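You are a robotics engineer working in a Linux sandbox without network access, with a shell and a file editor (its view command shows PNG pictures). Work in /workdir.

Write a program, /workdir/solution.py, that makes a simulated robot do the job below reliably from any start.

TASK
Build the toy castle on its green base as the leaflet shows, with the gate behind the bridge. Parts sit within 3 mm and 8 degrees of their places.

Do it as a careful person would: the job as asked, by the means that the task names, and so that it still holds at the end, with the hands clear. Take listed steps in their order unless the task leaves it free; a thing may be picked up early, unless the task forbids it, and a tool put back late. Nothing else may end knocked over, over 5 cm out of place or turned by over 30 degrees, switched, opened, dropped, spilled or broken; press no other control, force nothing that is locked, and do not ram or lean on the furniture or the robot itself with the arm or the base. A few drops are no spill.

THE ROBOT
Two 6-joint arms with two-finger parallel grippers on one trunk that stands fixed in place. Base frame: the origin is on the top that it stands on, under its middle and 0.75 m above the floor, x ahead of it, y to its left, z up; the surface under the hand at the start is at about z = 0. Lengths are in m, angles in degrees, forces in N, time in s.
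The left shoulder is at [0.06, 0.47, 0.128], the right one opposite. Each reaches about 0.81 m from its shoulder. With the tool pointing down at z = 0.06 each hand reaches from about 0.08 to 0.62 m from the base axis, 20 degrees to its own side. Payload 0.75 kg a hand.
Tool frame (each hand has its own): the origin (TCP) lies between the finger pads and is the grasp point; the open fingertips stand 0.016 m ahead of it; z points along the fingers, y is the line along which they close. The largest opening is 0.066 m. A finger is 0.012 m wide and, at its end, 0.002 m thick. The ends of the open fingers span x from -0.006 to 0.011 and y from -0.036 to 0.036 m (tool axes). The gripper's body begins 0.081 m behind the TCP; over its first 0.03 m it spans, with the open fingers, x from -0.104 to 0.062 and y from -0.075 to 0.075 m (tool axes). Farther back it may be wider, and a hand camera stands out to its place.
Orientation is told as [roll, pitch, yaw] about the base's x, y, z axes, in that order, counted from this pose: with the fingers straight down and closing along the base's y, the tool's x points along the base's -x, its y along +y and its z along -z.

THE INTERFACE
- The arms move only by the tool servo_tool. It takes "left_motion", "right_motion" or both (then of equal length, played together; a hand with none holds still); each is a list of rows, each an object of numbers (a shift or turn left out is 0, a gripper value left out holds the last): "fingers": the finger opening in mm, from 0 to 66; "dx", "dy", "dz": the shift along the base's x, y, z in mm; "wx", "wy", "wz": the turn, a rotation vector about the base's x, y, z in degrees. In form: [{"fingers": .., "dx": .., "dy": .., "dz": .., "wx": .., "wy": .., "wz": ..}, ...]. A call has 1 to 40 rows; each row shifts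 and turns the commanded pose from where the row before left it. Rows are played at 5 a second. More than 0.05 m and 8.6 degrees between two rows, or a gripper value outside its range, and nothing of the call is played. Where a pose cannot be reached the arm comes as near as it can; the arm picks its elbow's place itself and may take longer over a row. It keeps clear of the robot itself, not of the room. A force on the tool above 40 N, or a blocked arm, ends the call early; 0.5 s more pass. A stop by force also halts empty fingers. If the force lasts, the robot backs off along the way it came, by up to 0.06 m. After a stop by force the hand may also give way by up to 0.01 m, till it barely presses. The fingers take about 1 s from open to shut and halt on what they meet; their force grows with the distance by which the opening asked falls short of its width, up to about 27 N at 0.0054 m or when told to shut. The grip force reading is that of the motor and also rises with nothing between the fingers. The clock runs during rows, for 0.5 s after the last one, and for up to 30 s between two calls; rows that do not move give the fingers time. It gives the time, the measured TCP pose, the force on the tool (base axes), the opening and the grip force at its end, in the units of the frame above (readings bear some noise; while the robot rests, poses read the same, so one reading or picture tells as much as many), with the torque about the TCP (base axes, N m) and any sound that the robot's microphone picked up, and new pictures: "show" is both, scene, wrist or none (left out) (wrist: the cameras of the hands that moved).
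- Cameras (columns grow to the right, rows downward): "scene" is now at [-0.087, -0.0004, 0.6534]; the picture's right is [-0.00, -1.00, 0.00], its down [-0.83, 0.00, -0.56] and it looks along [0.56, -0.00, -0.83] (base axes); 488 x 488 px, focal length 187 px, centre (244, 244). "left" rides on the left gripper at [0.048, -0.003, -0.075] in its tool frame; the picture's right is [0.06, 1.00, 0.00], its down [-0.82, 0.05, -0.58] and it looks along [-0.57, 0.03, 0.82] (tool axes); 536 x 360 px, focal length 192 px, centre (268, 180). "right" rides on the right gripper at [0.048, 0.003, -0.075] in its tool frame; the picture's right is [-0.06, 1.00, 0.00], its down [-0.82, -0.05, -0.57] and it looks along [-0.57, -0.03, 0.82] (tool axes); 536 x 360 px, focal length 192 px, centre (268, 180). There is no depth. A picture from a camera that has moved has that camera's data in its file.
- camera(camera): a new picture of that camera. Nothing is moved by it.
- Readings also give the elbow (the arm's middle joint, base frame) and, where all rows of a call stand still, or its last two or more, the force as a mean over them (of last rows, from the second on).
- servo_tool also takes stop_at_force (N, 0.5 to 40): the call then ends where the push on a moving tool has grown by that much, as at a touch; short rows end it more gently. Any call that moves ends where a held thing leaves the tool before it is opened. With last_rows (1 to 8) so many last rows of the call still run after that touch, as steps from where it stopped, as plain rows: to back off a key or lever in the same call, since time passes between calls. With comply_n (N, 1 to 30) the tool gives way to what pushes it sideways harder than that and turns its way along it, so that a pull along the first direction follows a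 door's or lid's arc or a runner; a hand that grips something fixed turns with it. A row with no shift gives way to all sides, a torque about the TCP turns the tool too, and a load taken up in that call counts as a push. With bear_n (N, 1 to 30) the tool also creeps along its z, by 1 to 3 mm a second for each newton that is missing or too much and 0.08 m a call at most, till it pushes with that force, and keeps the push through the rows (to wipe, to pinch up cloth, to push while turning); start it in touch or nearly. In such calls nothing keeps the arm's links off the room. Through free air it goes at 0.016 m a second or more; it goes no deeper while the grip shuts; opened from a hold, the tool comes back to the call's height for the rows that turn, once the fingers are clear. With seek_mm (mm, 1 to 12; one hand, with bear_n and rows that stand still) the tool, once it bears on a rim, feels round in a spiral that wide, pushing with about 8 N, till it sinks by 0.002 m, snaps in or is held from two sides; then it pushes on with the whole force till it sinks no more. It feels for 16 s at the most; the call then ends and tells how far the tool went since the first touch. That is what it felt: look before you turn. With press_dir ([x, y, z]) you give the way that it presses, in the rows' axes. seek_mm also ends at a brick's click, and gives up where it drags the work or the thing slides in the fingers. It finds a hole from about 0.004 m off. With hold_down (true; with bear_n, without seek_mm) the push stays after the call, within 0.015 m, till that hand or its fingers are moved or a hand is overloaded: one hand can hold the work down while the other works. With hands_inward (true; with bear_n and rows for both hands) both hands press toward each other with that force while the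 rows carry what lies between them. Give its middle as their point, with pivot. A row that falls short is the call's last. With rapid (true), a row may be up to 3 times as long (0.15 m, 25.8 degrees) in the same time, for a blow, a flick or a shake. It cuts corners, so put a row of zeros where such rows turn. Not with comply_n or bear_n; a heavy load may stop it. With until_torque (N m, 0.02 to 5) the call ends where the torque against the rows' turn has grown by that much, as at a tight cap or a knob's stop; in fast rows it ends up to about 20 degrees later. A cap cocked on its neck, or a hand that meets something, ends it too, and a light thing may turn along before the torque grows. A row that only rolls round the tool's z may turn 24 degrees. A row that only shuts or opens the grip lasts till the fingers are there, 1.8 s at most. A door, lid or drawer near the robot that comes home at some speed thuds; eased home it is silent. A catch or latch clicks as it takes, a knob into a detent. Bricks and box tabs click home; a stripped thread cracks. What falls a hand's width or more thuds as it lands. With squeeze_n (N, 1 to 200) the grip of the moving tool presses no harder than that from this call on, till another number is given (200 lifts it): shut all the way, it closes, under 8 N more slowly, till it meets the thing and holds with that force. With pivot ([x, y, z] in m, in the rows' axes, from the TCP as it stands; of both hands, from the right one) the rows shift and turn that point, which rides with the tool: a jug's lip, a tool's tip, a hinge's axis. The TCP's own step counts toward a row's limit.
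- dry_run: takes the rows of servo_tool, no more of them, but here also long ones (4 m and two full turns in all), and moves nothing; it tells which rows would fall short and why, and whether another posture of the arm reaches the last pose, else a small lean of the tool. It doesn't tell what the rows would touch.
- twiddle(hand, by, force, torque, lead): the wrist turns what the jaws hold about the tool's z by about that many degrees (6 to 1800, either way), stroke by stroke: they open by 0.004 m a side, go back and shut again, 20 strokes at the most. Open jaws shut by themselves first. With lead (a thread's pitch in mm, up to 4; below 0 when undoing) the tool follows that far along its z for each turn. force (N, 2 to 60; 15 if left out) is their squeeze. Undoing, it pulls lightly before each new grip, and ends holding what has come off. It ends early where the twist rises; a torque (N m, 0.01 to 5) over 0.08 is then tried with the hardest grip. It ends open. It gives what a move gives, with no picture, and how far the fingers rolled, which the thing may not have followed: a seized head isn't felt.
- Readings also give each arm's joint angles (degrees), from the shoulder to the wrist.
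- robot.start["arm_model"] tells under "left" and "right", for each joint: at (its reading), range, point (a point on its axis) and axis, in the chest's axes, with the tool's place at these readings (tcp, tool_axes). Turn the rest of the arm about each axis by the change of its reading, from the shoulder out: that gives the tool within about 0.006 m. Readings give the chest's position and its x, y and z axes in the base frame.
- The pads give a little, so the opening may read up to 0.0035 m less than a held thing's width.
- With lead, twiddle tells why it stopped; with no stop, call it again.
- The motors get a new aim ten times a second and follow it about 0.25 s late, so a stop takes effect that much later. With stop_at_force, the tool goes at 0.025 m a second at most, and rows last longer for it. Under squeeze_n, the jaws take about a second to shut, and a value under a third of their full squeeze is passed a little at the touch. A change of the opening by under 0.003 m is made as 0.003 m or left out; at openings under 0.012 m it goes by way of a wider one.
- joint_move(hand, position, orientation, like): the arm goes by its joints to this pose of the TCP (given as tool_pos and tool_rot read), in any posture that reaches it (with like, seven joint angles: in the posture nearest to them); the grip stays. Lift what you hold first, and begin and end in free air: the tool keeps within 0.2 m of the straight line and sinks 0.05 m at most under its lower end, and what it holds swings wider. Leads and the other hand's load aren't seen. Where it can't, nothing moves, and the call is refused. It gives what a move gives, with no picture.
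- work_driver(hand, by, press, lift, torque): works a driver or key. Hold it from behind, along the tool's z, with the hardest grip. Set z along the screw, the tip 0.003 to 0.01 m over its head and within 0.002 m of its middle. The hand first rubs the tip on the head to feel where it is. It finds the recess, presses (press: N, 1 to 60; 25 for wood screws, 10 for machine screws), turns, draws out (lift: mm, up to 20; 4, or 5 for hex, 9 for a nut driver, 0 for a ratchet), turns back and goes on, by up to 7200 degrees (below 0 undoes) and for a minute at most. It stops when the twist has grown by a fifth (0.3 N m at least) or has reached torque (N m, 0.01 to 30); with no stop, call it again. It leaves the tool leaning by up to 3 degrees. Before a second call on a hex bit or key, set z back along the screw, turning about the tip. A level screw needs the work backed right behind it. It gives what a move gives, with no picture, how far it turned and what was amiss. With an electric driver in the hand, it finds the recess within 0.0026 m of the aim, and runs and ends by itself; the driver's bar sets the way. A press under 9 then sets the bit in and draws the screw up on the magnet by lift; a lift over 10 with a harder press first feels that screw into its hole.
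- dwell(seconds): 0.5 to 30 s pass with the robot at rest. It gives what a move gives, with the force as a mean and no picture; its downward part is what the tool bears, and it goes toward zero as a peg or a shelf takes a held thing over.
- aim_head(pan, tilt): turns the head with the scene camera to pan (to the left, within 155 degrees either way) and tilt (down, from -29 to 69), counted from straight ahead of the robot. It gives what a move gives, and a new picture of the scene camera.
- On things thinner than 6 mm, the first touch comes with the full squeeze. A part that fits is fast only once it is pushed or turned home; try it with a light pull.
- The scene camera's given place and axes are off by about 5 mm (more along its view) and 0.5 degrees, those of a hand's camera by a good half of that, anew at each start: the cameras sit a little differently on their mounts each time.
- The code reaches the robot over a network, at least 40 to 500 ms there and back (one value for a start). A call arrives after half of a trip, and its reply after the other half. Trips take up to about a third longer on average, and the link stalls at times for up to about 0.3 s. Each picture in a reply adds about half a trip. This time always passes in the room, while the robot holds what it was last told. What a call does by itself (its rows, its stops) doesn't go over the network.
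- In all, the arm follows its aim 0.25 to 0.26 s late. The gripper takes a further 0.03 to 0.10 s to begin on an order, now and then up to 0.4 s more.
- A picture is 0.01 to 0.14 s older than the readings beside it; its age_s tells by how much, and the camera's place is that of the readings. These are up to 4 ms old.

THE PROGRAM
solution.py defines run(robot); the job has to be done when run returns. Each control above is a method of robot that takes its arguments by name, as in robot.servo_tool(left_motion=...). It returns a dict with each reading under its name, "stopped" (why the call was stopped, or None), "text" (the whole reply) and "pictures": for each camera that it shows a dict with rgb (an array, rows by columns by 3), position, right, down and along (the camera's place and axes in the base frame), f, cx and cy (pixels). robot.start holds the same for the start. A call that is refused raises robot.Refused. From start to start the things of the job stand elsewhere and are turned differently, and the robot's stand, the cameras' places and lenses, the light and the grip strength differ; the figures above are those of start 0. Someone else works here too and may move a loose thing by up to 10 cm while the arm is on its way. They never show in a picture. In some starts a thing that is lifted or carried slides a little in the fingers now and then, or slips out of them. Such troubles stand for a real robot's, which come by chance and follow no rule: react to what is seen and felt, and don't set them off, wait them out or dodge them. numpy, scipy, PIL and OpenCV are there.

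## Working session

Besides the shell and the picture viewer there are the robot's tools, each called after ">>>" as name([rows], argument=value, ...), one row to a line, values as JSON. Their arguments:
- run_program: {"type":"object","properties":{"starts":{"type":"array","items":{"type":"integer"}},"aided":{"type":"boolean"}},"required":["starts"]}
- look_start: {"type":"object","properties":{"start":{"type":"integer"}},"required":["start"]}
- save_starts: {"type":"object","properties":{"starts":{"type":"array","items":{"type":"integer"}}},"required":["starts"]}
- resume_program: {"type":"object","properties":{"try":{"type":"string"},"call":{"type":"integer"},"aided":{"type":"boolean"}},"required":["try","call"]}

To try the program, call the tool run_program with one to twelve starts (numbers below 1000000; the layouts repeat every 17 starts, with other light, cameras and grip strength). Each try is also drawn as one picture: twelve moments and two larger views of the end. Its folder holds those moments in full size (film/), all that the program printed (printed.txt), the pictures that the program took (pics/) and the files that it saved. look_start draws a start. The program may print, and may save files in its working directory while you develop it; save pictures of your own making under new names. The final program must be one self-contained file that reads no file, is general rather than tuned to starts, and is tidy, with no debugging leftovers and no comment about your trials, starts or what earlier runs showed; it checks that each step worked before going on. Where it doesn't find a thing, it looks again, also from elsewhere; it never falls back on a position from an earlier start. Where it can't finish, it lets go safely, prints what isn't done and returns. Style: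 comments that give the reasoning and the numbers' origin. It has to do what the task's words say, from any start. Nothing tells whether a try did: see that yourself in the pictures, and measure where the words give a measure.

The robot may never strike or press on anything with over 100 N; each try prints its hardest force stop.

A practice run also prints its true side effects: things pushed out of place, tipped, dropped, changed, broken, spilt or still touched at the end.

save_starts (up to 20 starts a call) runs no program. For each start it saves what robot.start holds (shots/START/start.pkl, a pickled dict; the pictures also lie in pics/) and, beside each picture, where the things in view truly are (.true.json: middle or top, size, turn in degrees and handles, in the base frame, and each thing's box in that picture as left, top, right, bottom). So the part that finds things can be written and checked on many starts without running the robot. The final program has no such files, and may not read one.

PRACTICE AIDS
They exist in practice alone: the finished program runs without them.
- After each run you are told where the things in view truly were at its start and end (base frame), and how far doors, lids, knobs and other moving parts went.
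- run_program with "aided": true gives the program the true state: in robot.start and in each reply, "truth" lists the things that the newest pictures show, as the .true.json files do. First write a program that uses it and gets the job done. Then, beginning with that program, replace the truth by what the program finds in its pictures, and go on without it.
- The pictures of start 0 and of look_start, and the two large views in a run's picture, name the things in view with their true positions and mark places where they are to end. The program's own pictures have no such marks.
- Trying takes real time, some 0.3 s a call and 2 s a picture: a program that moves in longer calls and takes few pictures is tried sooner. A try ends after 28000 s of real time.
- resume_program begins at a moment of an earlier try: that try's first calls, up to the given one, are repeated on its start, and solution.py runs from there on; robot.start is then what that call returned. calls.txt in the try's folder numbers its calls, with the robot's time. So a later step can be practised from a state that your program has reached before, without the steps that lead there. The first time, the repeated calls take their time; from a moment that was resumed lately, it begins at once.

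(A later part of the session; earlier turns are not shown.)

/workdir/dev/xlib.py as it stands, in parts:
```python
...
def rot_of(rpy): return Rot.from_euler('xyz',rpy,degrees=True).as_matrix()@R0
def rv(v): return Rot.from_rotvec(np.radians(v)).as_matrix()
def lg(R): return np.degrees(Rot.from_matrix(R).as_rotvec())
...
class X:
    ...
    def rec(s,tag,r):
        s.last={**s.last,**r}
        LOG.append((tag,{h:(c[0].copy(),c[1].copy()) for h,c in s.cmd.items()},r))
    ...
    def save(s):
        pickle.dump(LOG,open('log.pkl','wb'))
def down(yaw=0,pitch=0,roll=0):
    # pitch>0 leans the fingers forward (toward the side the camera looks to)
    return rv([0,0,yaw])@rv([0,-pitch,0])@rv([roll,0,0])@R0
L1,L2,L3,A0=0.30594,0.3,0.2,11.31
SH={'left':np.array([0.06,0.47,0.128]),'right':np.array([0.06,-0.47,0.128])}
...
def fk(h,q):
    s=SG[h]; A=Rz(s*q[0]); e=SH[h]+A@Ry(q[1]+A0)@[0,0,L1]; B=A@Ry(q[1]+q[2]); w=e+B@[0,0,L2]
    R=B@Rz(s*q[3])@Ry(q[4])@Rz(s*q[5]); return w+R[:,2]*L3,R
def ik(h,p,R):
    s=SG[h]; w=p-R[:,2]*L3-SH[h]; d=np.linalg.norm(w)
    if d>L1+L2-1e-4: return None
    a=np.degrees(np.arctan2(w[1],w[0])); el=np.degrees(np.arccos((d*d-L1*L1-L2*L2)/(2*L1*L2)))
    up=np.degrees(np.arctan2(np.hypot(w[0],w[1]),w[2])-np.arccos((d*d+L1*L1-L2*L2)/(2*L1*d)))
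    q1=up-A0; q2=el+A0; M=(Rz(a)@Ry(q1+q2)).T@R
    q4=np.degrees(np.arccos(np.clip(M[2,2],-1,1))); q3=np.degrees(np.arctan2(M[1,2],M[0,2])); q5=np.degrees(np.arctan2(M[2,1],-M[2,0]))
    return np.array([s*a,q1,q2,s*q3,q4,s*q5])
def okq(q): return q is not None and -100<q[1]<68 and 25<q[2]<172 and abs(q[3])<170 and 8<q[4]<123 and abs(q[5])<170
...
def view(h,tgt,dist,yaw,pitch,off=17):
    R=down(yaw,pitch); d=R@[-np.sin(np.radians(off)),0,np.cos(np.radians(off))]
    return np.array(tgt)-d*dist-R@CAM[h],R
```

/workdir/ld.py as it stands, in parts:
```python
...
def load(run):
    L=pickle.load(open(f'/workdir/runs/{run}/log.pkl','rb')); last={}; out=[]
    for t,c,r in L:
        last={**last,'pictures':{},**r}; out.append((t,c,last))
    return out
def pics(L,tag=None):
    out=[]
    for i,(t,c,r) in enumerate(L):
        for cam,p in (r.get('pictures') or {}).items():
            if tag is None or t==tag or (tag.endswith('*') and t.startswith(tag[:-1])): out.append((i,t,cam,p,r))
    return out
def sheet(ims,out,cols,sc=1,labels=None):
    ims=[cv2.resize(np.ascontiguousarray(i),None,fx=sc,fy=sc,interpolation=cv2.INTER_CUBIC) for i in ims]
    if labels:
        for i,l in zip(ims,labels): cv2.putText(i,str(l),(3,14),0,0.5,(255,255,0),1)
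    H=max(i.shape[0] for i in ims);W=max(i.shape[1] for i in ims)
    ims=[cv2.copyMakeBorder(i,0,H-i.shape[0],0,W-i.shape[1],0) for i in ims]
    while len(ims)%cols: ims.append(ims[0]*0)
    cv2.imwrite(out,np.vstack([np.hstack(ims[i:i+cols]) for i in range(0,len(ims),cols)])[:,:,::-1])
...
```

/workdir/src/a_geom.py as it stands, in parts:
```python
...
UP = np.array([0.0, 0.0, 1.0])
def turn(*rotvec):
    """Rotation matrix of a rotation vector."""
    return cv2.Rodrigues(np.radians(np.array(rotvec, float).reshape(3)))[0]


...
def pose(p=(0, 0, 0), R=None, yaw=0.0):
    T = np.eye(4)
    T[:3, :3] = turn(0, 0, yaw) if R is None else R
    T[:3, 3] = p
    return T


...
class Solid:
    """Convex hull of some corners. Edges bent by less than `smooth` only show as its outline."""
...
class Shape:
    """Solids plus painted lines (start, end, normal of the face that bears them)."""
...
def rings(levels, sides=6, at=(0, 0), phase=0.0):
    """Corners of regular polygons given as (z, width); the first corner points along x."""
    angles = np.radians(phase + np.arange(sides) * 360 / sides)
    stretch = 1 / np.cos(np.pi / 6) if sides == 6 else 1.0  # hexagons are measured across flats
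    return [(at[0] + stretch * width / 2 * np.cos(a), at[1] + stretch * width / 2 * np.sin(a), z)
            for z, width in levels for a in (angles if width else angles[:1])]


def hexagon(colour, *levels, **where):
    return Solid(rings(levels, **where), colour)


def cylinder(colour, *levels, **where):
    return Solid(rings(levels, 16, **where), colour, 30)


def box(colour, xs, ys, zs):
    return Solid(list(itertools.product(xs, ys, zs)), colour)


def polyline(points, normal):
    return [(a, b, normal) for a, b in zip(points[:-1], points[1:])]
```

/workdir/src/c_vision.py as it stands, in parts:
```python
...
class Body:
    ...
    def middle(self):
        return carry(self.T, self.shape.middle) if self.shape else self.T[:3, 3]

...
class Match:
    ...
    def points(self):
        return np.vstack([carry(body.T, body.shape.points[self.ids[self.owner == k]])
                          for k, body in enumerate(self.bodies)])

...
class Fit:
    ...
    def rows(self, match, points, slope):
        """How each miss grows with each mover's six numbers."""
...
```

```bash
cd /workdir; cat > dev/t3.py <<'E'
import sys; sys.path.insert(0,'/workdir'); sys.path.insert(0,'/workdir/dev')
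from ld import *; from xlib import *
np.set_printoptions(precision=2,suppress=True,linewidth=170)
L=load('004_start1')
import matplotlib
E
python -c "import matplotlib; print(matplotlib.__version__)"; cat > dev/t3.py <<'E'
import sys; sys.path.insert(0,'/workdir'); sys.path.insert(0,'/workdir/dev')
from ld import *; from xlib import *
np.set_printoptions(precision=2,suppress=True,linewidth=170)
L=load('004_start1')
for h in('left','right'):
    prev=None; rows=[]
    for t,c,r in L:
        qc=ik(h,*c[h]); q=np.array(r[h+'_joint angles'])[[0,1,3,4,5,6]]
        q2=ik(h,np.array(r[h+'_tool_pos']),rot_of(r[h+'_tool_rot']))
        if prev is not None and qc is not None and np.abs(qc-prev).max()>0.01 and not r.get('stopped'):
            rows.append((qc-prev,q-qc,q,q2-q,t))
        prev=qc
    d,e,q,dd=[np.array([r[i] for r in rows]) for i in range(4)]
    print(h,len(d),'ik(read pose)-q: mean',dd.mean(0),'sd',dd.std(0))
    for j in range(6):
        s=''
        for lo,hi in((-999,-10),(-10,-3),(-3,-1),(-1,1),(1,3),(3,10),(10,999)):
            m=(d[:,j]>lo)&(d[:,j]<=hi)
            s+=f' [{m.sum():2d}] {e[m,j].mean():5.2f}±{e[m,j].std():4.2f}' if m.sum() else '                '
        print(j,s)
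    for j in(1,2):
      for sg in(1,-1):
        m=d[:,j]*sg>3; 
        P=np.array([fk(h,x)[0]-SH[h] for x in q[m]]); rr=np.hypot(P[:,0],P[:,1])
        A=np.c_[np.ones(m.sum()),np.sin(np.radians(q[m,1]+A0)),np.sin(np.radians(q[m,1]+q[m,2])),rr]
        c=np.linalg.lstsq(A,e[m,j],rcond=None)[0]; print('joint',j,sg,c,'res',(e[m,j]-A@c).std().round(2))
print(L[3][2]['text'])
E
python dev/t3.py
```

```text
left 120 ik(read pose)-q: mean [ 0.01 -0.11  0.08 -0.   -0.    0.04] sd [0.04 0.04 0.06 0.11 0.06 0.1 ]
0  [14]  0.77±0.40 [14]  0.59±0.50 [ 2]  0.38±0.23 [60]  0.37±0.30 [ 5]  0.58±0.43 [ 8]  0.62±0.34 [17]  0.42±0.46
1  [19]  0.94±0.40 [16]  0.79±0.65 [ 9]  0.14±0.36 [36]  0.31±0.81 [ 5] -0.37±0.30 [19] -0.35±0.39 [16]  0.01±0.44
2  [32]  0.34±0.49 [11]  0.45±0.39 [ 1] -0.04±0.00 [32] -0.35±0.68 [ 2]  0.45±0.31 [12] -0.08±0.35 [30] -0.28±0.37
3  [14] -0.89±1.23 [ 7] -2.16±1.71 [ 2] -0.78±0.05 [75] -0.00±0.47 [ 2] -0.96±0.10 [ 6] -1.96±0.78 [14] -0.53±0.93
4  [28]  0.24±0.27 [20] -0.20±0.52 [ 4]  0.36±0.20 [32]  0.23±0.72                 [11] -0.06±0.34 [25]  0.13±0.22
5  [31]  0.90±1.04 [ 4]  0.30±0.23 [ 2]  0.35±0.40 [35]  0.35±0.36 [ 2]  0.02±0.09 [ 7]  0.35±0.26 [39]  0.89±1.46
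joint 1 1 [-3.29  0.    2.27  2.39] res 0.35
joint 1 -1 [-0.42  1.21  1.19  0.31] res 0.43
joint 2 1 [ 0.52  0.48 -0.85  0.03] res 0.34
joint 2 -1 [-5.6  -0.58  5.1   2.79] res 0.42
right 121 ik(read pose)-q: mean [ 0.   -0.11  0.08  0.    0.01  0.05] sd [0.05 0.04 0.05 0.09 0.06 0.09]
0  [15]  0.62±0.36 [14]  0.30±0.38                 [64]  0.24±0.25 [ 5]  0.72±0.20 [ 7]  0.18±0.27 [16]  0.16±0.27
1  [21]  0.34±0.59 [14]  0.46±0.74 [10] -0.18±0.31 [38] -0.35±0.55 [ 2] -0.80±0.35 [18] -0.50±0.44 [18] -0.57±0.54
2  [33]  1.51±0.65 [11]  1.26±0.36 [ 3]  2.06±0.43 [29]  0.99±0.60 [ 2]  1.16±0.27 [12]  0.52±0.55 [31]  0.55±0.39
3  [14] -0.55±0.75 [ 7] -0.97±0.55 [ 2] -0.78±0.15 [76]  0.11±0.86 [ 2] -0.91±0.15 [ 6] -0.67±0.57 [14]  0.29±0.86
4  [32] -0.25±0.39 [20] -0.80±0.85 [ 4] -0.33±0.37 [28] -0.38±0.50 [ 1] -1.38±0.00 [ 8] -0.86±0.52 [28] -0.48±0.33
5  [32]  0.34±0.80 [ 3]  0.67±0.26 [ 1]  1.15±0.00 [38]  0.05±0.38                 [ 7]  0.36±0.45 [40]  0.24±1.14
joint 1 1 [-1.54 -0.99 -0.8   5.16] res 0.39
joint 1 -1 [-3.24  0.21  1.89  5.13] res 0.39
joint 2 1 [ 1.    0.38 -0.63  0.3 ] res 0.42
joint 2 -1 [ 14.9    2.62 -11.87  -5.77] res 0.56
time_s: 8.9
left_tool_pos: [0.25, 0.3312, 0.2616]
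left_tool_rot: [0.6, 0.0, -0.2]
left_ft_force: [3.2, -1.3, 0.9]
left_mean force: [2.44, -1.36, 1.72]
left_wrist_torque: [-0.01, 0.09, 0.01]
left_grip_width: 0.066
left_gripper_force: 0.1
left_joint angles: [36.5, -22.9, 0.0, 106.4, -0.4, 96.8, 36.3]
left_elbow: [0.0099, 0.507, 0.4279]
right_tool_pos: [0.3013, -0.0638, 0.1941]
right_tool_rot: [-0.1, -14.1, 59.7]
right_ft_force: [-3.5, -5.6, -1.3]
right_mean force: [-2.54, -4.87, -1.52]
right_wrist_torque: [-0.14, 0.01, 0.03]
right_grip_width: 0.066
right_gripper_force: 0.1
right_joint angles: [59.3, 12.8, 0.0, 80.9, 0.0, 72.2, -0.4]
right_elbow: [0.124, -0.3629, 0.4071]
right joints allow a turn about the tool's z of: [170.0, -170.0]
chest position: [0.0002, 0.0, 0.1279]
chest axes: [[1.0, 0.0, 0.0], [0.0, 1.0, 0.0], [0.0, 0.0, 1.0]]
head pan, tilt: [-2.2, 52.8]Traceback (most recent call last):
  File "<string>", line 1, in <module>
    import matplotlib; print(matplotlib.__version__)
    ^^^^^^^^^^^^^^^^^
ModuleNotFoundError: No module named 'matplotlib'
```

```bash
cd /workdir; cat > dev/t3.py <<'E'
import sys; sys.path.insert(0,'/workdir'); sys.path.insert(0,'/workdir/dev')
from ld import *; from xlib import *
np.set_printoptions(precision=1,suppress=True,linewidth=200,formatter={'float':lambda x:f'{x:6.1f}'})
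L=load('004_start1')
h='left'; prev=None; n=0
for t,c,r in L:
    qc=ik(h,*c[h]); q=np.array(r[h+'_joint angles'])[[0,1,3,4,5,6]]
    if prev is not None and qc is not None and np.abs(qc-prev).max()>0.01 and not r.get('stopped'):
        n+=1
        if n<62: print(f'{t[:8]:8}',q,(qc-prev),(q-qc))
    prev=qc
E
python dev/t3.py
```

```text
home     [  36.5  -22.8  106.2   -0.4   96.9   36.3] [  36.2  -19.6   21.3    0.2   -2.6   36.3] [   0.1    0.2   -0.6   -0.4    0.7   -0.1]
over     [  59.5   12.7   80.4   -0.2   72.4   -0.2] [  23.0   35.9  -27.1    0.2  -23.9  -37.0] [   0.1   -0.2    0.6   -0.4    0.0    0.4]
base     [  59.5   13.0   85.3   -0.2   66.4   -0.1] [   0.0    0.6    5.3    0.0   -5.9   -0.0] [   0.1   -0.5    0.3   -0.4   -0.1    0.5]
over     [  59.6   13.0   81.1   -0.2   71.7   -0.2] [   0.0   -0.6   -5.3   -0.0    5.9    0.0] [   0.2    0.1    1.3   -0.4   -0.7    0.4]
over     [  67.7   22.2   67.5  -15.7   77.6   49.0] [   8.0    9.3  -12.9  -15.1    5.2   49.6] [   0.3   -0.0    0.7   -0.8    0.1    0.1]
base     [  67.6   25.2   82.0  -17.6   60.1   54.7] [   0.0    3.0   15.0   -1.9  -17.3    5.3] [   0.2   -0.0    0.2   -0.7   -0.1    0.5]
over     [  67.7   23.8   67.5  -15.8   77.3   49.3] [   0.0   -3.0  -15.0    1.9   17.3   -5.3] [   0.3    1.6    0.7   -0.9   -0.2    0.4]
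over     [  69.5    2.1   99.2  -22.8   58.0   48.2] [   1.8  -21.4   32.7   -7.0  -20.0   -1.5] [   0.3    1.3   -0.4   -0.8    0.5    0.8]
base     [  69.5    9.8  114.1  -33.6   36.7   63.6] [   0.0    9.3   14.7  -10.5  -21.5   15.0] [   0.3   -0.3   -0.2   -1.1    0.6    1.2]
over     [  69.7    2.0  100.4  -23.1   57.3   48.4] [   0.0   -9.3  -14.7   10.5   21.5  -15.0] [   0.5    1.2    0.8   -1.1   -0.2    1.0]
over     [  83.2   17.8   77.3  -29.7   78.0   77.0] [  13.8   17.0  -23.1   -7.3   20.3   29.8] [   0.2    0.1    0.8   -0.4    0.1   -0.2]
base     [  83.2   24.1   90.4  -33.9   61.1   89.0] [   0.0    6.1   14.8   -4.3  -17.9   11.6] [   0.2    0.2   -0.9   -0.4    1.2    0.1]
over     [  83.3   19.2   76.8  -30.1   78.5   77.8] [   0.0   -6.1  -14.8    4.3   17.9  -11.6] [   0.3    1.5    0.3   -0.8    0.6    0.6]
over     [  66.4   27.0   61.3  -22.0   78.6   58.4] [ -17.0    9.2  -15.9    8.3    0.8  -19.6] [   0.4    0.1    0.7   -1.1   -0.0    0.7]
base     [  66.4   29.9   77.2  -24.6   60.9   66.4] [   0.0    3.2   16.5   -2.8  -18.3    8.0] [   0.4   -0.2    0.1   -0.8    0.5    0.8]
over     [  66.5   28.5   61.4  -22.0   78.7   58.3] [   0.0   -3.2  -16.5    2.8   18.3   -8.0] [   0.5    1.6    0.8   -1.1    0.1    0.6]
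home     [  37.3  -22.7  106.3   -0.9   96.4   37.2] [ -29.6  -50.0   46.3   20.9   17.6  -21.3] [   0.9    0.3   -0.5   -0.9    0.2    0.8]
tower_hi [  62.8  -12.2  108.6    0.1   83.8  -12.8] [  26.9   11.7    1.0    0.0  -12.7  -49.1] [  -0.5   -0.8    0.8    0.1    0.3   -0.1]
tower_pr [  62.8   -8.5  119.9    0.1   68.1  -12.9] [   0.0    3.8   11.9    0.0  -15.7    0.0] [  -0.5   -0.9    0.2    0.1    0.3   -0.2]
fine     [  63.3   -7.8  120.1    0.1   67.1  -12.6] [   0.4    0.7    0.2    0.0   -0.9    0.4] [  -0.4   -1.0    0.2    0.1    0.2   -0.3]
fine     [  63.3   -7.7  120.2    0.1   67.1  -12.6] [  -0.1   -0.1   -0.1    0.0    0.2   -0.1] [  -0.3   -0.8    0.4    0.1    0.0   -0.2]
tower_at [  63.6   -1.3  126.8    0.0   54.0  -12.4] [   0.0    6.5    6.8    0.0  -13.3    0.0] [   0.0   -0.9    0.2    0.0    0.2    0.0]
fine     [  63.4   -0.9  127.4    0.0   52.9  -12.6] [  -0.4    0.5    0.6    0.0   -1.1   -0.4] [   0.2   -1.0    0.1    0.0    0.2    0.2]
fine     [  63.1   -0.8  127.6    0.2   52.6  -13.2] [  -0.2    0.1    0.1    0.0   -0.1   -0.2] [   0.1   -1.0    0.3    0.2    0.1   -0.2]
mid      [  54.6  -14.3   92.0    0.1  103.0   -5.8] [  -9.3   -3.4  -10.2    0.0   13.6    6.7] [   0.6    0.8   -0.3    0.1    0.1    0.2]
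present  [  71.9   19.2   63.9   -0.1   97.3    1.9] [  18.0   34.2  -28.6    0.0   -5.6    8.0] [  -0.1    0.1    0.2   -0.1    0.0   -0.1]
present  [  72.2   19.9   63.0   -0.7   97.8   62.0] [   0.0    0.0    0.0    0.0    0.0   60.0] [   0.2    0.8   -0.7   -0.7    0.5    0.0]
present  [  72.4   20.4   62.2   -0.7   98.8  121.9] [   0.0    0.0    0.0    0.0    0.0   60.0] [   0.4    1.3   -1.5   -0.7    1.5   -0.1]
present  [  71.9   20.4   63.2    0.6   97.4  -58.2] [   0.0    0.0    0.0    0.0    0.0 -180.0] [  -0.1    1.3   -0.5    0.6    0.1   -0.2]
present  [  68.2   -6.7  108.2   11.6   40.7  -18.1] [  -3.6  -27.0   44.8   11.5  -56.7   40.3] [  -0.1    1.3   -0.3    0.1    0.1   -0.3]
present  [  57.5   -9.6  133.0  114.2   34.6 -128.4] [ -11.1   -1.6   24.9  102.8   -5.6 -110.6] [   0.3   -0.0   -0.4   -0.2   -0.4   -0.0]
present  [  57.6   -9.5  133.3  115.1   33.9  -78.7] [   0.0    0.0    0.0    0.0    0.0   50.0] [   0.4    0.1   -0.1    0.7   -1.1   -0.3]
present  [  60.2  -10.9  123.8   65.1   27.4   21.3] [   2.5   -1.8   -9.7  -46.6   -6.8   97.0] [   0.5    0.4    0.1   -2.7   -0.8    2.7]
mid      [  54.1  -14.2   92.3    0.2  102.8   -5.5] [  -5.7   -3.8  -31.4  -67.8   74.7  -24.6] [   0.1    0.9    0.0    0.2   -0.1    0.5]
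back     [  63.2  -11.6  101.9    0.2   89.4  -12.6] [   9.3    3.4   10.2    0.0  -13.6   -6.7] [  -0.1    0.1   -0.6    0.2    0.2    0.1]
open     [  61.9   -1.5  123.3    0.1   58.4  -14.3] [  -1.2   -1.2   -4.2    0.0    5.4   -1.2] [   0.2   -0.2    0.3    0.1    0.0   -0.0]
up       [  63.3  -10.1  107.7    0.2   83.7  -12.8] [   1.5  -10.0  -15.1    0.0   25.2    1.5] [   0.0    1.3   -0.1    0.2    0.2   -0.1]
home     [  37.4  -22.2  106.8   -0.3   96.3   36.9] [ -26.9  -11.7   -1.0    0.0   12.7   49.1] [   1.0    0.8   -0.0   -0.3    0.1    0.5]
turret_h [  27.8   -7.2  104.0   -0.3   83.5   25.6] [  -9.5   16.0   -3.4    0.0  -12.5  -11.5] [   0.9   -0.1    0.6   -0.3   -0.2    0.7]
turret_p [  27.6   -2.1  117.3   -0.4   64.4   25.6] [   0.0    5.2   14.1    0.0  -19.3   -0.0] [   0.7   -0.2   -0.2   -0.4    0.0    0.7]
fine     [  27.3   -2.1  117.8   -0.4   63.9   25.3] [  -0.5    0.1    0.4    0.0   -0.6   -0.5] [   0.9   -0.4   -0.1   -0.4    0.1    0.9]
fine     [  27.1   -2.0  117.8   -0.4   63.9   25.1] [  -0.2    0.1   -0.1    0.0   -0.0   -0.2] [   0.9   -0.3   -0.1   -0.4    0.1    0.9]
turret_a [  27.0    4.9  123.7   -0.4   51.0   25.1] [   0.0    7.0    5.9    0.0  -12.9   -0.0] [   0.8   -0.4   -0.1   -0.4    0.1    0.9]
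fine     [  27.0    5.5  124.0   -0.4   50.1   25.1] [   0.1    0.6    0.3    0.0   -1.0    0.1] [   0.7   -0.4   -0.1   -0.4    0.1    0.8]
fine     [  27.0    5.5  124.1   -0.4   49.9   25.1] [   0.0   -0.0    0.1    0.0   -0.1    0.0] [   0.7   -0.4   -0.1   -0.4    0.0    0.8]
turret_h [  27.5   -6.3   98.2   -0.3   89.3   25.8] [   0.5  -13.3  -26.2    0.0   39.5    0.5] [   0.6    1.1    0.1   -0.3   -0.1    0.9]
mid      [  53.9  -13.8   92.1    0.2  102.8   -5.7] [  27.1   -7.7   -5.8    0.0   13.5  -30.9] [  -0.1    1.3   -0.2    0.2   -0.1    0.3]
present  [  72.1   19.4   65.5    0.0   95.6    2.1] [  18.0   33.9  -26.3    0.0   -7.6    8.0] [   0.1    0.6   -0.5    0.0    0.4    0.1]
present  [  72.3   19.7   65.0   -0.6   96.0   62.1] [   0.0    0.0    0.0    0.0    0.0   60.0] [   0.3    0.9   -1.0   -0.6    0.8    0.1]
present  [  72.3   20.0   64.7   -0.7   96.5  121.8] [   0.0    0.0    0.0    0.0    0.0   60.0] [   0.3    1.2   -1.3   -0.7    1.3   -0.2]
present  [  72.1   20.0   65.3    0.4   95.9  -58.0] [   0.0    0.0    0.0    0.0    0.0 -180.0] [   0.1    1.2   -0.7    0.4    0.7    0.0]
present  [  68.6   -5.1  108.0   11.6   39.5  -17.8] [  -3.4  -25.3   42.5   11.6  -56.0   40.2] [   0.0    1.4   -0.4   -0.0    0.3    0.0]
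present  [  58.7   -7.5  131.7  116.7   34.3 -130.3] [ -10.2   -1.2   23.6  104.6   -4.8 -112.0] [   0.3    0.3   -0.3    0.5   -0.1   -0.4]
present  [  58.8   -7.4  131.9  117.1   33.7  -80.4] [   0.0    0.0    0.0    0.0    0.0   50.0] [   0.4    0.4   -0.1    0.9   -0.7   -0.5]
present  [  61.3   -8.9  123.0   66.5   26.2   20.6] [   2.2   -1.8   -9.2  -46.9   -7.3   97.1] [   0.7    0.6    0.1   -2.8   -0.9    3.4]
mid      [  53.9  -13.8   91.8    0.4  103.2   -5.8] [  -6.6   -5.6  -30.6  -69.3   75.8  -23.2] [  -0.1    1.3   -0.5    0.4    0.3    0.2]
back     [  27.5   -7.7   97.8   -0.2   89.7   25.2] [ -27.1    7.7    5.8    0.0  -13.5   30.9] [   0.6   -0.3   -0.3   -0.2    0.3    0.3]
down     [  26.9    4.9  124.3   -0.2   50.4   24.8] [  -0.5   13.1   26.0    0.0  -39.1   -0.5] [   0.6   -0.7    0.2   -0.2    0.1    0.5]
up       [  27.4   -6.6  104.0   -0.1   84.1   25.2] [   0.5  -12.7  -20.7    0.0   33.4    0.5] [   0.5    0.5    0.6   -0.1    0.4    0.3]
home     [  37.3  -22.5  106.3   -0.4   96.7   37.4] [   9.5  -16.0    3.4    0.0   12.5   11.5] [   0.9    0.5   -0.5   -0.4    0.5    1.0]
keep_hi  [  35.8   19.9   65.0   -0.4   95.4   38.3] [  -1.2   42.8  -42.3    0.0   -0.5    1.8] [   0.6    0.1    0.5   -0.4   -0.3    0.1]
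```

```bash
cd /workdir; cat > tmp/v.py <<'E'
import sys; sys.path.insert(0,'/workdir')
from ld import *
L=load('004_start1')
P=pics(L,'batt_shown')[:4]+pics(L,'tower_pre')+pics(L,'tower_at')
ims=[(255*(p[3]['rgb'][::-1,::-1][90:360,120:420]/255.)**0.7).astype('u1') for p in P]
sheet(ims,'/workdir/tmp/a.png',3,1.8)
E
python tmp/v.py
```

```text
(no output)
```

View /workdir/tmp/a.png

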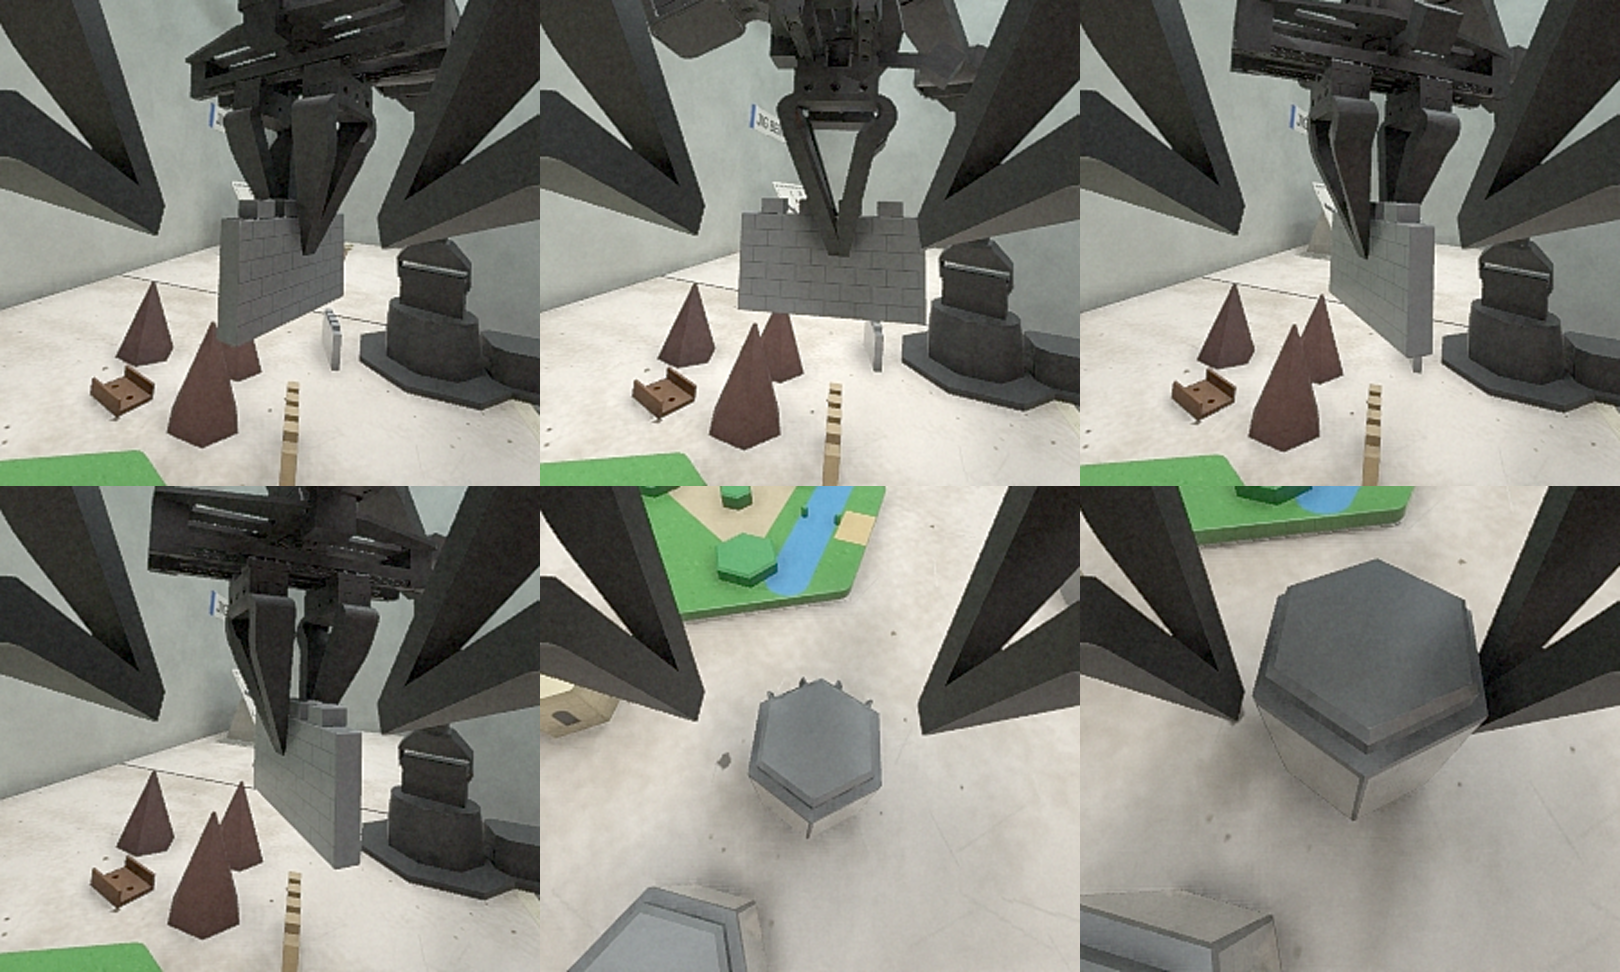

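```bash
cd /workdir; cat > src/b_shapes.py <<'E'
from a_geom import *  #DEV


# ---------------------------------------------------------------------------------------------
# The kit, measured from close pictures to about 0.3 mm. Each part stands on z = 0 of its frame.
# ---------------------------------------------------------------------------------------------

PLATE, STUD_CIRCLE, PINS = 12.0, 85.0, (-65.0, -95.0)
TOWER_SHOULDER, TURRET_CAP, KEEP_CAP = 61.8, 45.0, 127.9


def polar(radius, angle, z=0.0):
    return turn(0, 0, angle) @ [radius, 0, z]


def loop(points, normal):
    return polyline([*points, points[0]], normal)


def mouth(width, sides=6):
    return loop(rings([(0, width)], sides), -UP)


def windows(radius, half, sill, spring):
    arch = [(half * np.cos(a), spring + half * np.sin(a)) for a in np.radians(np.arange(0, 181, 45))]
    return [line for R in (turn(0, 0, a) for a in range(30, 360, 60))
            for line in loop([R @ [radius, y, z] for y, z in [(half, sill), *arch, (-half, sill)]], R[:, 0])]


def base_shape():
    """x points to the rear stud; sand, moat and path are painted on."""
    plate = [turn(0, 0, a) @ [half, side * (half * np.tan(np.pi / 6) - 4), z]
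             for z, half in ((0, 125.6), (PLATE - 0.6, 125.6), (PLATE, 125.0))
             for a in range(0, 360, 60) for side in (-1, 1)]
    solids = [Solid(plate, "green", 35), hexagon("green", (PLATE, 26.6), (23.9, 26.6), (26.2, 23))]
    solids += [hexagon("green", (PLATE, 44.6), (21.85, 44.6), (24.1, 40.8), at=polar(STUD_CIRCLE, a))
               for a in (0, 120, 240)]
    solids += [cylinder("green", (PLATE, 5.7), (20.5, 5.7), (22, 3.4), at=(x, 0)) for x in PINS]
    lines = loop([polar(STUD_CIRCLE, a, PLATE) for a in (0, 120, 240)], UP)
    lines += [((x, -y, PLATE), (x, y, PLATE), UP) for x, y in ((-61.3, 70), (-94.3, 80))]
    lines += polyline([(x, y, PLATE) for x, y in ((-123, 20.3), (-97.7, 20.3), (-97.7, -20.3), (-123, -20.3))], UP)
    return Shape(solids, lines)


def tower_shape():
    """x points between the two slots, which is toward the castle's middle."""
    solids = [hexagon("grey", (0, 52.1), (TOWER_SHOULDER, 52.1)),
              hexagon("grey", (TOWER_SHOULDER, 44.75), (67.8, 44.75), (70, 40.9))]
    solids += [Solid([turn(0, 0, a) @ [x, side * y, z] for x in (25.5, 32.8) for y in (6.7, 9.5) for z in (0, 55.3)], "grey")
               for a in (-30, 30) for side in (-1, 1)]
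    return Shape(solids, mouth(46.8))


def wall_shape(colour, arch):
    thick = (-5.9, 5.9)
    solids = [box(colour, (x - 6, x + 6), thick, (50, 58)) for x in (-30.4, -10.15, 10.15, 30.4)]
    if not arch:
        return Shape(solids + [box(colour, (-47, 47), thick, (0, 50))])
    for side in (-1, 1):
        haunch = ((16.5, 23.8), (16.5, 50), (4.3, 50), (4.3, 35.8))
        solids += [box(colour, (side * 16.5, side * 47), thick, (0, 50)),
                   Solid([(side * x, y, z) for x, z in haunch for y in thick], colour)]
    return Shape(solids + [box(colour, (-4.3, 4.3), thick, (35.8, 50))])


def bridge_shape():
    solids = [box("brown", (-28, 28), (-18.3, 18.3), (0, 5.2))]
    solids += [box("brown", (-28, 28), (side * 18.3, side * 21.8), (0, 17.3)) for side in (-1, 1)]
    return Shape(solids, [line for x in (-15, 15) for z, normal in ((5.2, UP), (0, -UP))
                          for line in loop(rings([(z, 7.7)], 12, (x, 0)), normal)])


SHAPES = {
    "base": base_shape(),
    "tower": tower_shape(),
    "gate": wall_shape("beige", True),
    "battlement": wall_shape("grey", False),
    "bridge": bridge_shape(),
    "keep": Shape([hexagon("white", (0, 34.2), (118.9, 34.2)), hexagon("white", (118.9, 40.2), (KEEP_CAP, 40.2)),
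                   cylinder("white", (KEEP_CAP, 6), (137, 6), (140, 3.4))],
                  windows(17.1, 2.25, 93.4, 108.5) + mouth(28.7)),
    "turret": Shape([hexagon("cream", (0, 52.2), (39.9, 52.2)), hexagon("cream", (39.9, 56.1), (TURRET_CAP, 56.1)),
                     cylinder("cream", (TURRET_CAP, 13.7), (67.8, 13.7), (69, 11.2))],
                    windows(26.1, 3.9, 9.9, 23.2) + mouth(46.8)),
    "flag": Shape([cylinder("red", (0, 23.2), (3.2, 23.2)), cylinder("red", (3.2, 14.5), (17.9, 14.5)),
                   cylinder("red", (17.9, 4.75), (70, 4.75)),
                   Solid([(x, y, z) for x, z in ((1.5, 48), (1.5, 67.7), (30, 58.2)) for y in (-0.6, 0.6)], "red")],
                  mouth(7.2, 12), 1.0),
    "roof": Shape([hexagon("dark", (0, 70.4), (99, 4))]),
}


# ---------------------------------------------------------------------------------------------
# The fingers in the tool's axes, shut; each moves along y by half the opening.
# ---------------------------------------------------------------------------------------------

def finger_edges(side):
    """The edges that stand out against the table in the hand's own picture."""
    ends = [((-1.8, 0.1, 16.3), (-22.1, 5.7, -40)), ((8.1, 0.1, 16.3), (-1.8, 0.1, 16.3)),
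            ((8.1, 1.9, 16.3), (16.2, 19.5, -24.4)), ((24.4, 9, -43.1), (24.4, 22, -43.1))]
    return Shape([], [(*np.multiply(pair, [1, side, 1]), (1, 0, 0)) for pair in ends], 1.0)


def finger_shape(side):
    blade = [(x, y, 16.3) for x in (-1.8, 8.1) for y in (0.1, 1.9)]
    blade += [(-25, 6.5, -48), (21, 5, -38), (19, 25, -37), (-24, 26, -48)]
    return Shape([Solid(np.multiply(blade, [1, side, 1]), "black"),
                  box("black", (-24, 24.6), (side * 5.6, side * 27), (-43, -56)),
                  box("black", (-20, 19), (side * 6, side * 36), (-56, -81))], spacing=6.0)


FINGER_EDGES = {side: finger_edges(side) for side in (1, -1)}
FINGERS = {side: finger_shape(side) for side in (1, -1)}
E
cat > dev/e3.py <<'E'
def run(robot):
    x=X(robot); x.rec('start',robot.start); rng=np.random.default_rng(3)
    T={t['name']:t for t in robot.start['truth']}
    def ok(h,p,R):
        p0,Ra=x.cmd[h]
        return all(okq(ik(h,p0+(p-p0)*f,rv(f*lg(R@Ra.T))@Ra)) for f in np.linspace(0.1,1,10))
    import builtins; pr=builtins.print
    def go(h,p,R=None,**k):
        p=np.array(p,float); R=x.cmd[h][1] if R is None else R
        if not ok(h,p,R): pr('UNREACH',h,k.get('tag')); return
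        builtins.print=lambda *a:None
        try: r=x.go(h,p,R,**k)
        finally: builtins.print=pr
        if r['stopped']: x.cmd[h]=x.pose(h); pr(r['stopped'])
    home={'left':np.array([0.25,0.40,0.26]),'right':np.array([0.25,-0.40,0.26])}
    try:
        for h in home: go(h,home[h],down(0,0),tag='home')
        x.rec('scene',robot.camera(camera='scene'))
        b=np.array([0.333,0,0.016])
        for h,s in (('left',-1),('right',1)):
            n=0
            while n<16:
                tg=b+np.r_[rng.uniform(-.05,.05,2),0] if n<9 else np.array([rng.uniform(.2,.38),-s*rng.uniform(.2,.35),0])
                yaw=np.degrees(np.arctan2(*(tg-SH[h])[1::-1]))+rng.uniform(-1,1)*(140 if n%2 else 60)
                p,R=view(h,tg,rng.uniform(.24,.34),yaw,rng.uniform(-15,35),25)
                q=ik(h,p,R)
                if not(0.18<p[2]<0.3 and p[0]<0.42 and p[0]>0.12 and (p-R[:,2]*.1-R[:,0]*.1)[0]<0.46 and ok(h,p,R) and np.hypot(*(p-R[:,2]*.2-SH[h])[:2])>0.15): continue
                go(h,p,R,tag='cal',show='wrist'); n+=1
            go(h,[0.27,-s*0.15,0.22],down(0,0),tag='mid')
            R=down(60*s,30); p=np.array([0.30,-s*0.03,0.085])
            go(h,p+[0,0,.12],R,tag='over'); go(h,p,R,tag='at',hold=0)
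            for t in(.5,.5,1,2,4): x.rec('dwell',robot.dwell(seconds=t))
            for a in range(3):
                for sg in(1,-1):
                    go(h,p+np.eye(3)[a]*sg*0.03,tag='away'); go(h,p,tag='back',show='wrist')
            for sg in(1,-1):
                go(h,p,rv([0,0,20*sg])@R,tag='away'); go(h,p,R,tag='back',show='wrist')
            if h=='left':
                for a in range(3):
                    go(h,p+[0,0,.04],tag='away'); go(h,p,tag='back0')
                    for d in [1]*6+[-1]*12+[1]*6: go(h,x.cmd[h][0]+np.eye(3)[a]*d*(0.002 if a==2 else 0.001),tag='step%d'%a,hold=0)
                go(h,p+[0,0,.04],tag='away'); go(h,p,tag='back0')
                for d in [1]*4+[-1]*8+[1]*4: go(h,p,rv([0,0,.5*d])@x.cmd[h][1],tag='step5',hold=0)
            go(h,p+[0,0,.04],R,tag='away')
            for i in range(14): go(h,x.cmd[h][0]-[0,0,.005],tag='desc',hold=0)
            go(h,p+[0,0,.14],R,tag='over',hold=0)
            for t in(.5,.5,1,2,4): x.rec('dwell',robot.dwell(seconds=t))
            go(h,home[h],down(0,0),tag='home')
    finally:
        x.save()
E
cat dev/xlib.py dev/e3.py > solution.py; cd src; python -c "
import time;t=time.time()
from b_shapes import *
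print(time.time()-t,{k:len(s.points) for k,s in SHAPES.items()})"
```

```text
0.854100227355957 {'base': 2968, 'tower': 1000, 'gate': 576, 'battlement': 472, 'bridge': 420, 'keep': 982, 'turret': 966, 'flag': 1530, 'roof': 444}
```

>>> run_program(starts=[5,8], aided=true)

```text
start 5: the program ran to its end; ended at 353 s after 223 calls; force stops 0; side effects: none; picture: runs/005_start5/film.png
truly, at the start (base frame, m): castle base middle [0.342, 0.013, 0.013], turned -90.0 degrees; grey tower middle [0.152, 0.168, 0.035], turned -79.0 degrees; cream turret middle [0.283, 0.21, 0.035], turned -68.0 degrees; brown roof middle [0.323, -0.201, 0.05], turned -81.0 degrees; grey tower middle [0.177, 0.295, 0.035], turned 22.0 degrees; cream turret middle [0.334, 0.294, 0.035], turned -92.0 degrees; brown roof middle [0.436, -0.295, 0.05], turned -80.0 degrees; grey tower middle [0.257, 0.403, 0.035], turned 168.0 degrees; cream turret middle [0.393, 0.408, 0.035], turned -74.0 degrees; brown roof middle [0.395, -0.459, 0.05], turned -80.0 degrees; beige gate middle [0.11, -0.121, 0.029], turned -61.0 degrees; grey battlement middle [0.205, -0.306, 0.029], turned -90.0 degrees; grey battlement middle [0.261, -0.409, 0.029], turned -73.0 degrees; white keep middle [0.443, 0.207, 0.07], turned -81.0 degrees; red flag middle [0.414, 0.301, 0.035], turned -90.0 degrees; brown bridge middle [0.42, -0.182, 0.009], turned -90.0 degrees
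truly, at the end (base frame, m): castle base middle [0.342, 0.013, 0.013], turned -90.0 degrees; grey tower middle [0.152, 0.168, 0.035], turned -79.0 degrees; cream turret middle [0.283, 0.21, 0.035], turned -68.0 degrees; brown roof middle [0.323, -0.201, 0.05], turned -81.0 degrees; grey tower middle [0.177, 0.295, 0.035], turned 22.0 degrees; cream turret middle [0.334, 0.294, 0.035], turned -92.0 degrees; brown roof middle [0.436, -0.295, 0.05], turned -80.0 degrees; grey tower middle [0.257, 0.403, 0.035], turned 168.0 degrees; cream turret middle [0.393, 0.408, 0.035], turned -74.0 degrees; brown roof middle [0.395, -0.459, 0.05], turned -80.0 degrees; beige gate middle [0.11, -0.121, 0.029], turned -61.0 degrees; grey battlement middle [0.205, -0.306, 0.029], turned -90.0 degrees; grey battlement middle [0.261, -0.409, 0.029], turned -73.0 degrees; white keep middle [0.443, 0.207, 0.07], turned -81.0 degrees; red flag middle [0.414, 0.301, 0.035], turned -90.0 degrees; brown bridge middle [0.42, -0.182, 0.009], turned -90.0 degrees

start 8: the program ran to its end; ended at 367 s after 223 calls; force stops 0; side effects: none; picture: runs/005_start8/film.png
truly, at the start (base frame, m): castle base middle [0.311, 0.013, 0.013], turned -88.0 degrees; grey tower middle [0.22, 0.221, 0.035], turned -74.0 degrees; cream turret middle [0.319, 0.22, 0.035], turned -76.0 degrees; brown roof middle [0.344, -0.209, 0.05], turned -64.0 degrees; grey tower middle [0.203, 0.315, 0.035], turned 21.0 degrees; cream turret middle [0.324, 0.32, 0.035], turned -109.0 degrees; brown roof middle [0.334, -0.326, 0.05], turned -82.0 degrees; grey tower middle [0.216, 0.447, 0.035], turned 140.0 degrees; cream turret middle [0.437, 0.419, 0.035], turned -105.0 degrees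; brown roof middle [0.359, -0.473, 0.05], turned -56.0 degrees; beige gate middle [0.145, -0.135, 0.029], turned -115.0 degrees; grey battlement middle [0.151, -0.275, 0.029], turned -90.0 degrees; grey battlement middle [0.202, -0.442, 0.029], turned -105.0 degrees; white keep middle [0.425, 0.217, 0.07], turned -81.0 degrees; red flag middle [0.43, 0.286, 0.035], turned -79.0 degrees; brown bridge middle [0.438, -0.175, 0.009], turned -90.0 degrees
truly, at the end (base frame, m): castle base middle [0.311, 0.013, 0.013], turned -88.0 degrees; grey tower middle [0.22, 0.221, 0.035], turned -74.0 degrees; cream turret middle [0.319, 0.22, 0.035], turned -76.0 degrees; brown roof middle [0.344, -0.209, 0.05], turned -64.0 degrees; grey tower middle [0.203, 0.315, 0.035], turned 21.0 degrees; cream turret middle [0.324, 0.32, 0.035], turned -109.0 degrees; brown roof middle [0.334, -0.326, 0.05], turned -82.0 degrees; grey tower middle [0.216, 0.447, 0.035], turned 140.0 degrees; cream turret middle [0.437, 0.419, 0.035], turned -105.0 degrees; brown roof middle [0.359, -0.473, 0.05], turned -56.0 degrees; beige gate middle [0.145, -0.135, 0.029], turned -115.0 degrees; grey battlement middle [0.151, -0.275, 0.029], turned -90.0 degrees; grey battlement middle [0.202, -0.442, 0.029], turned -105.0 degrees; white keep middle [0.425, 0.217, 0.07], turned -81.0 degrees; red flag middle [0.43, 0.286, 0.035], turned -79.0 degrees; brown bridge middle [0.438, -0.175, 0.009], turned -90.0 degrees
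```

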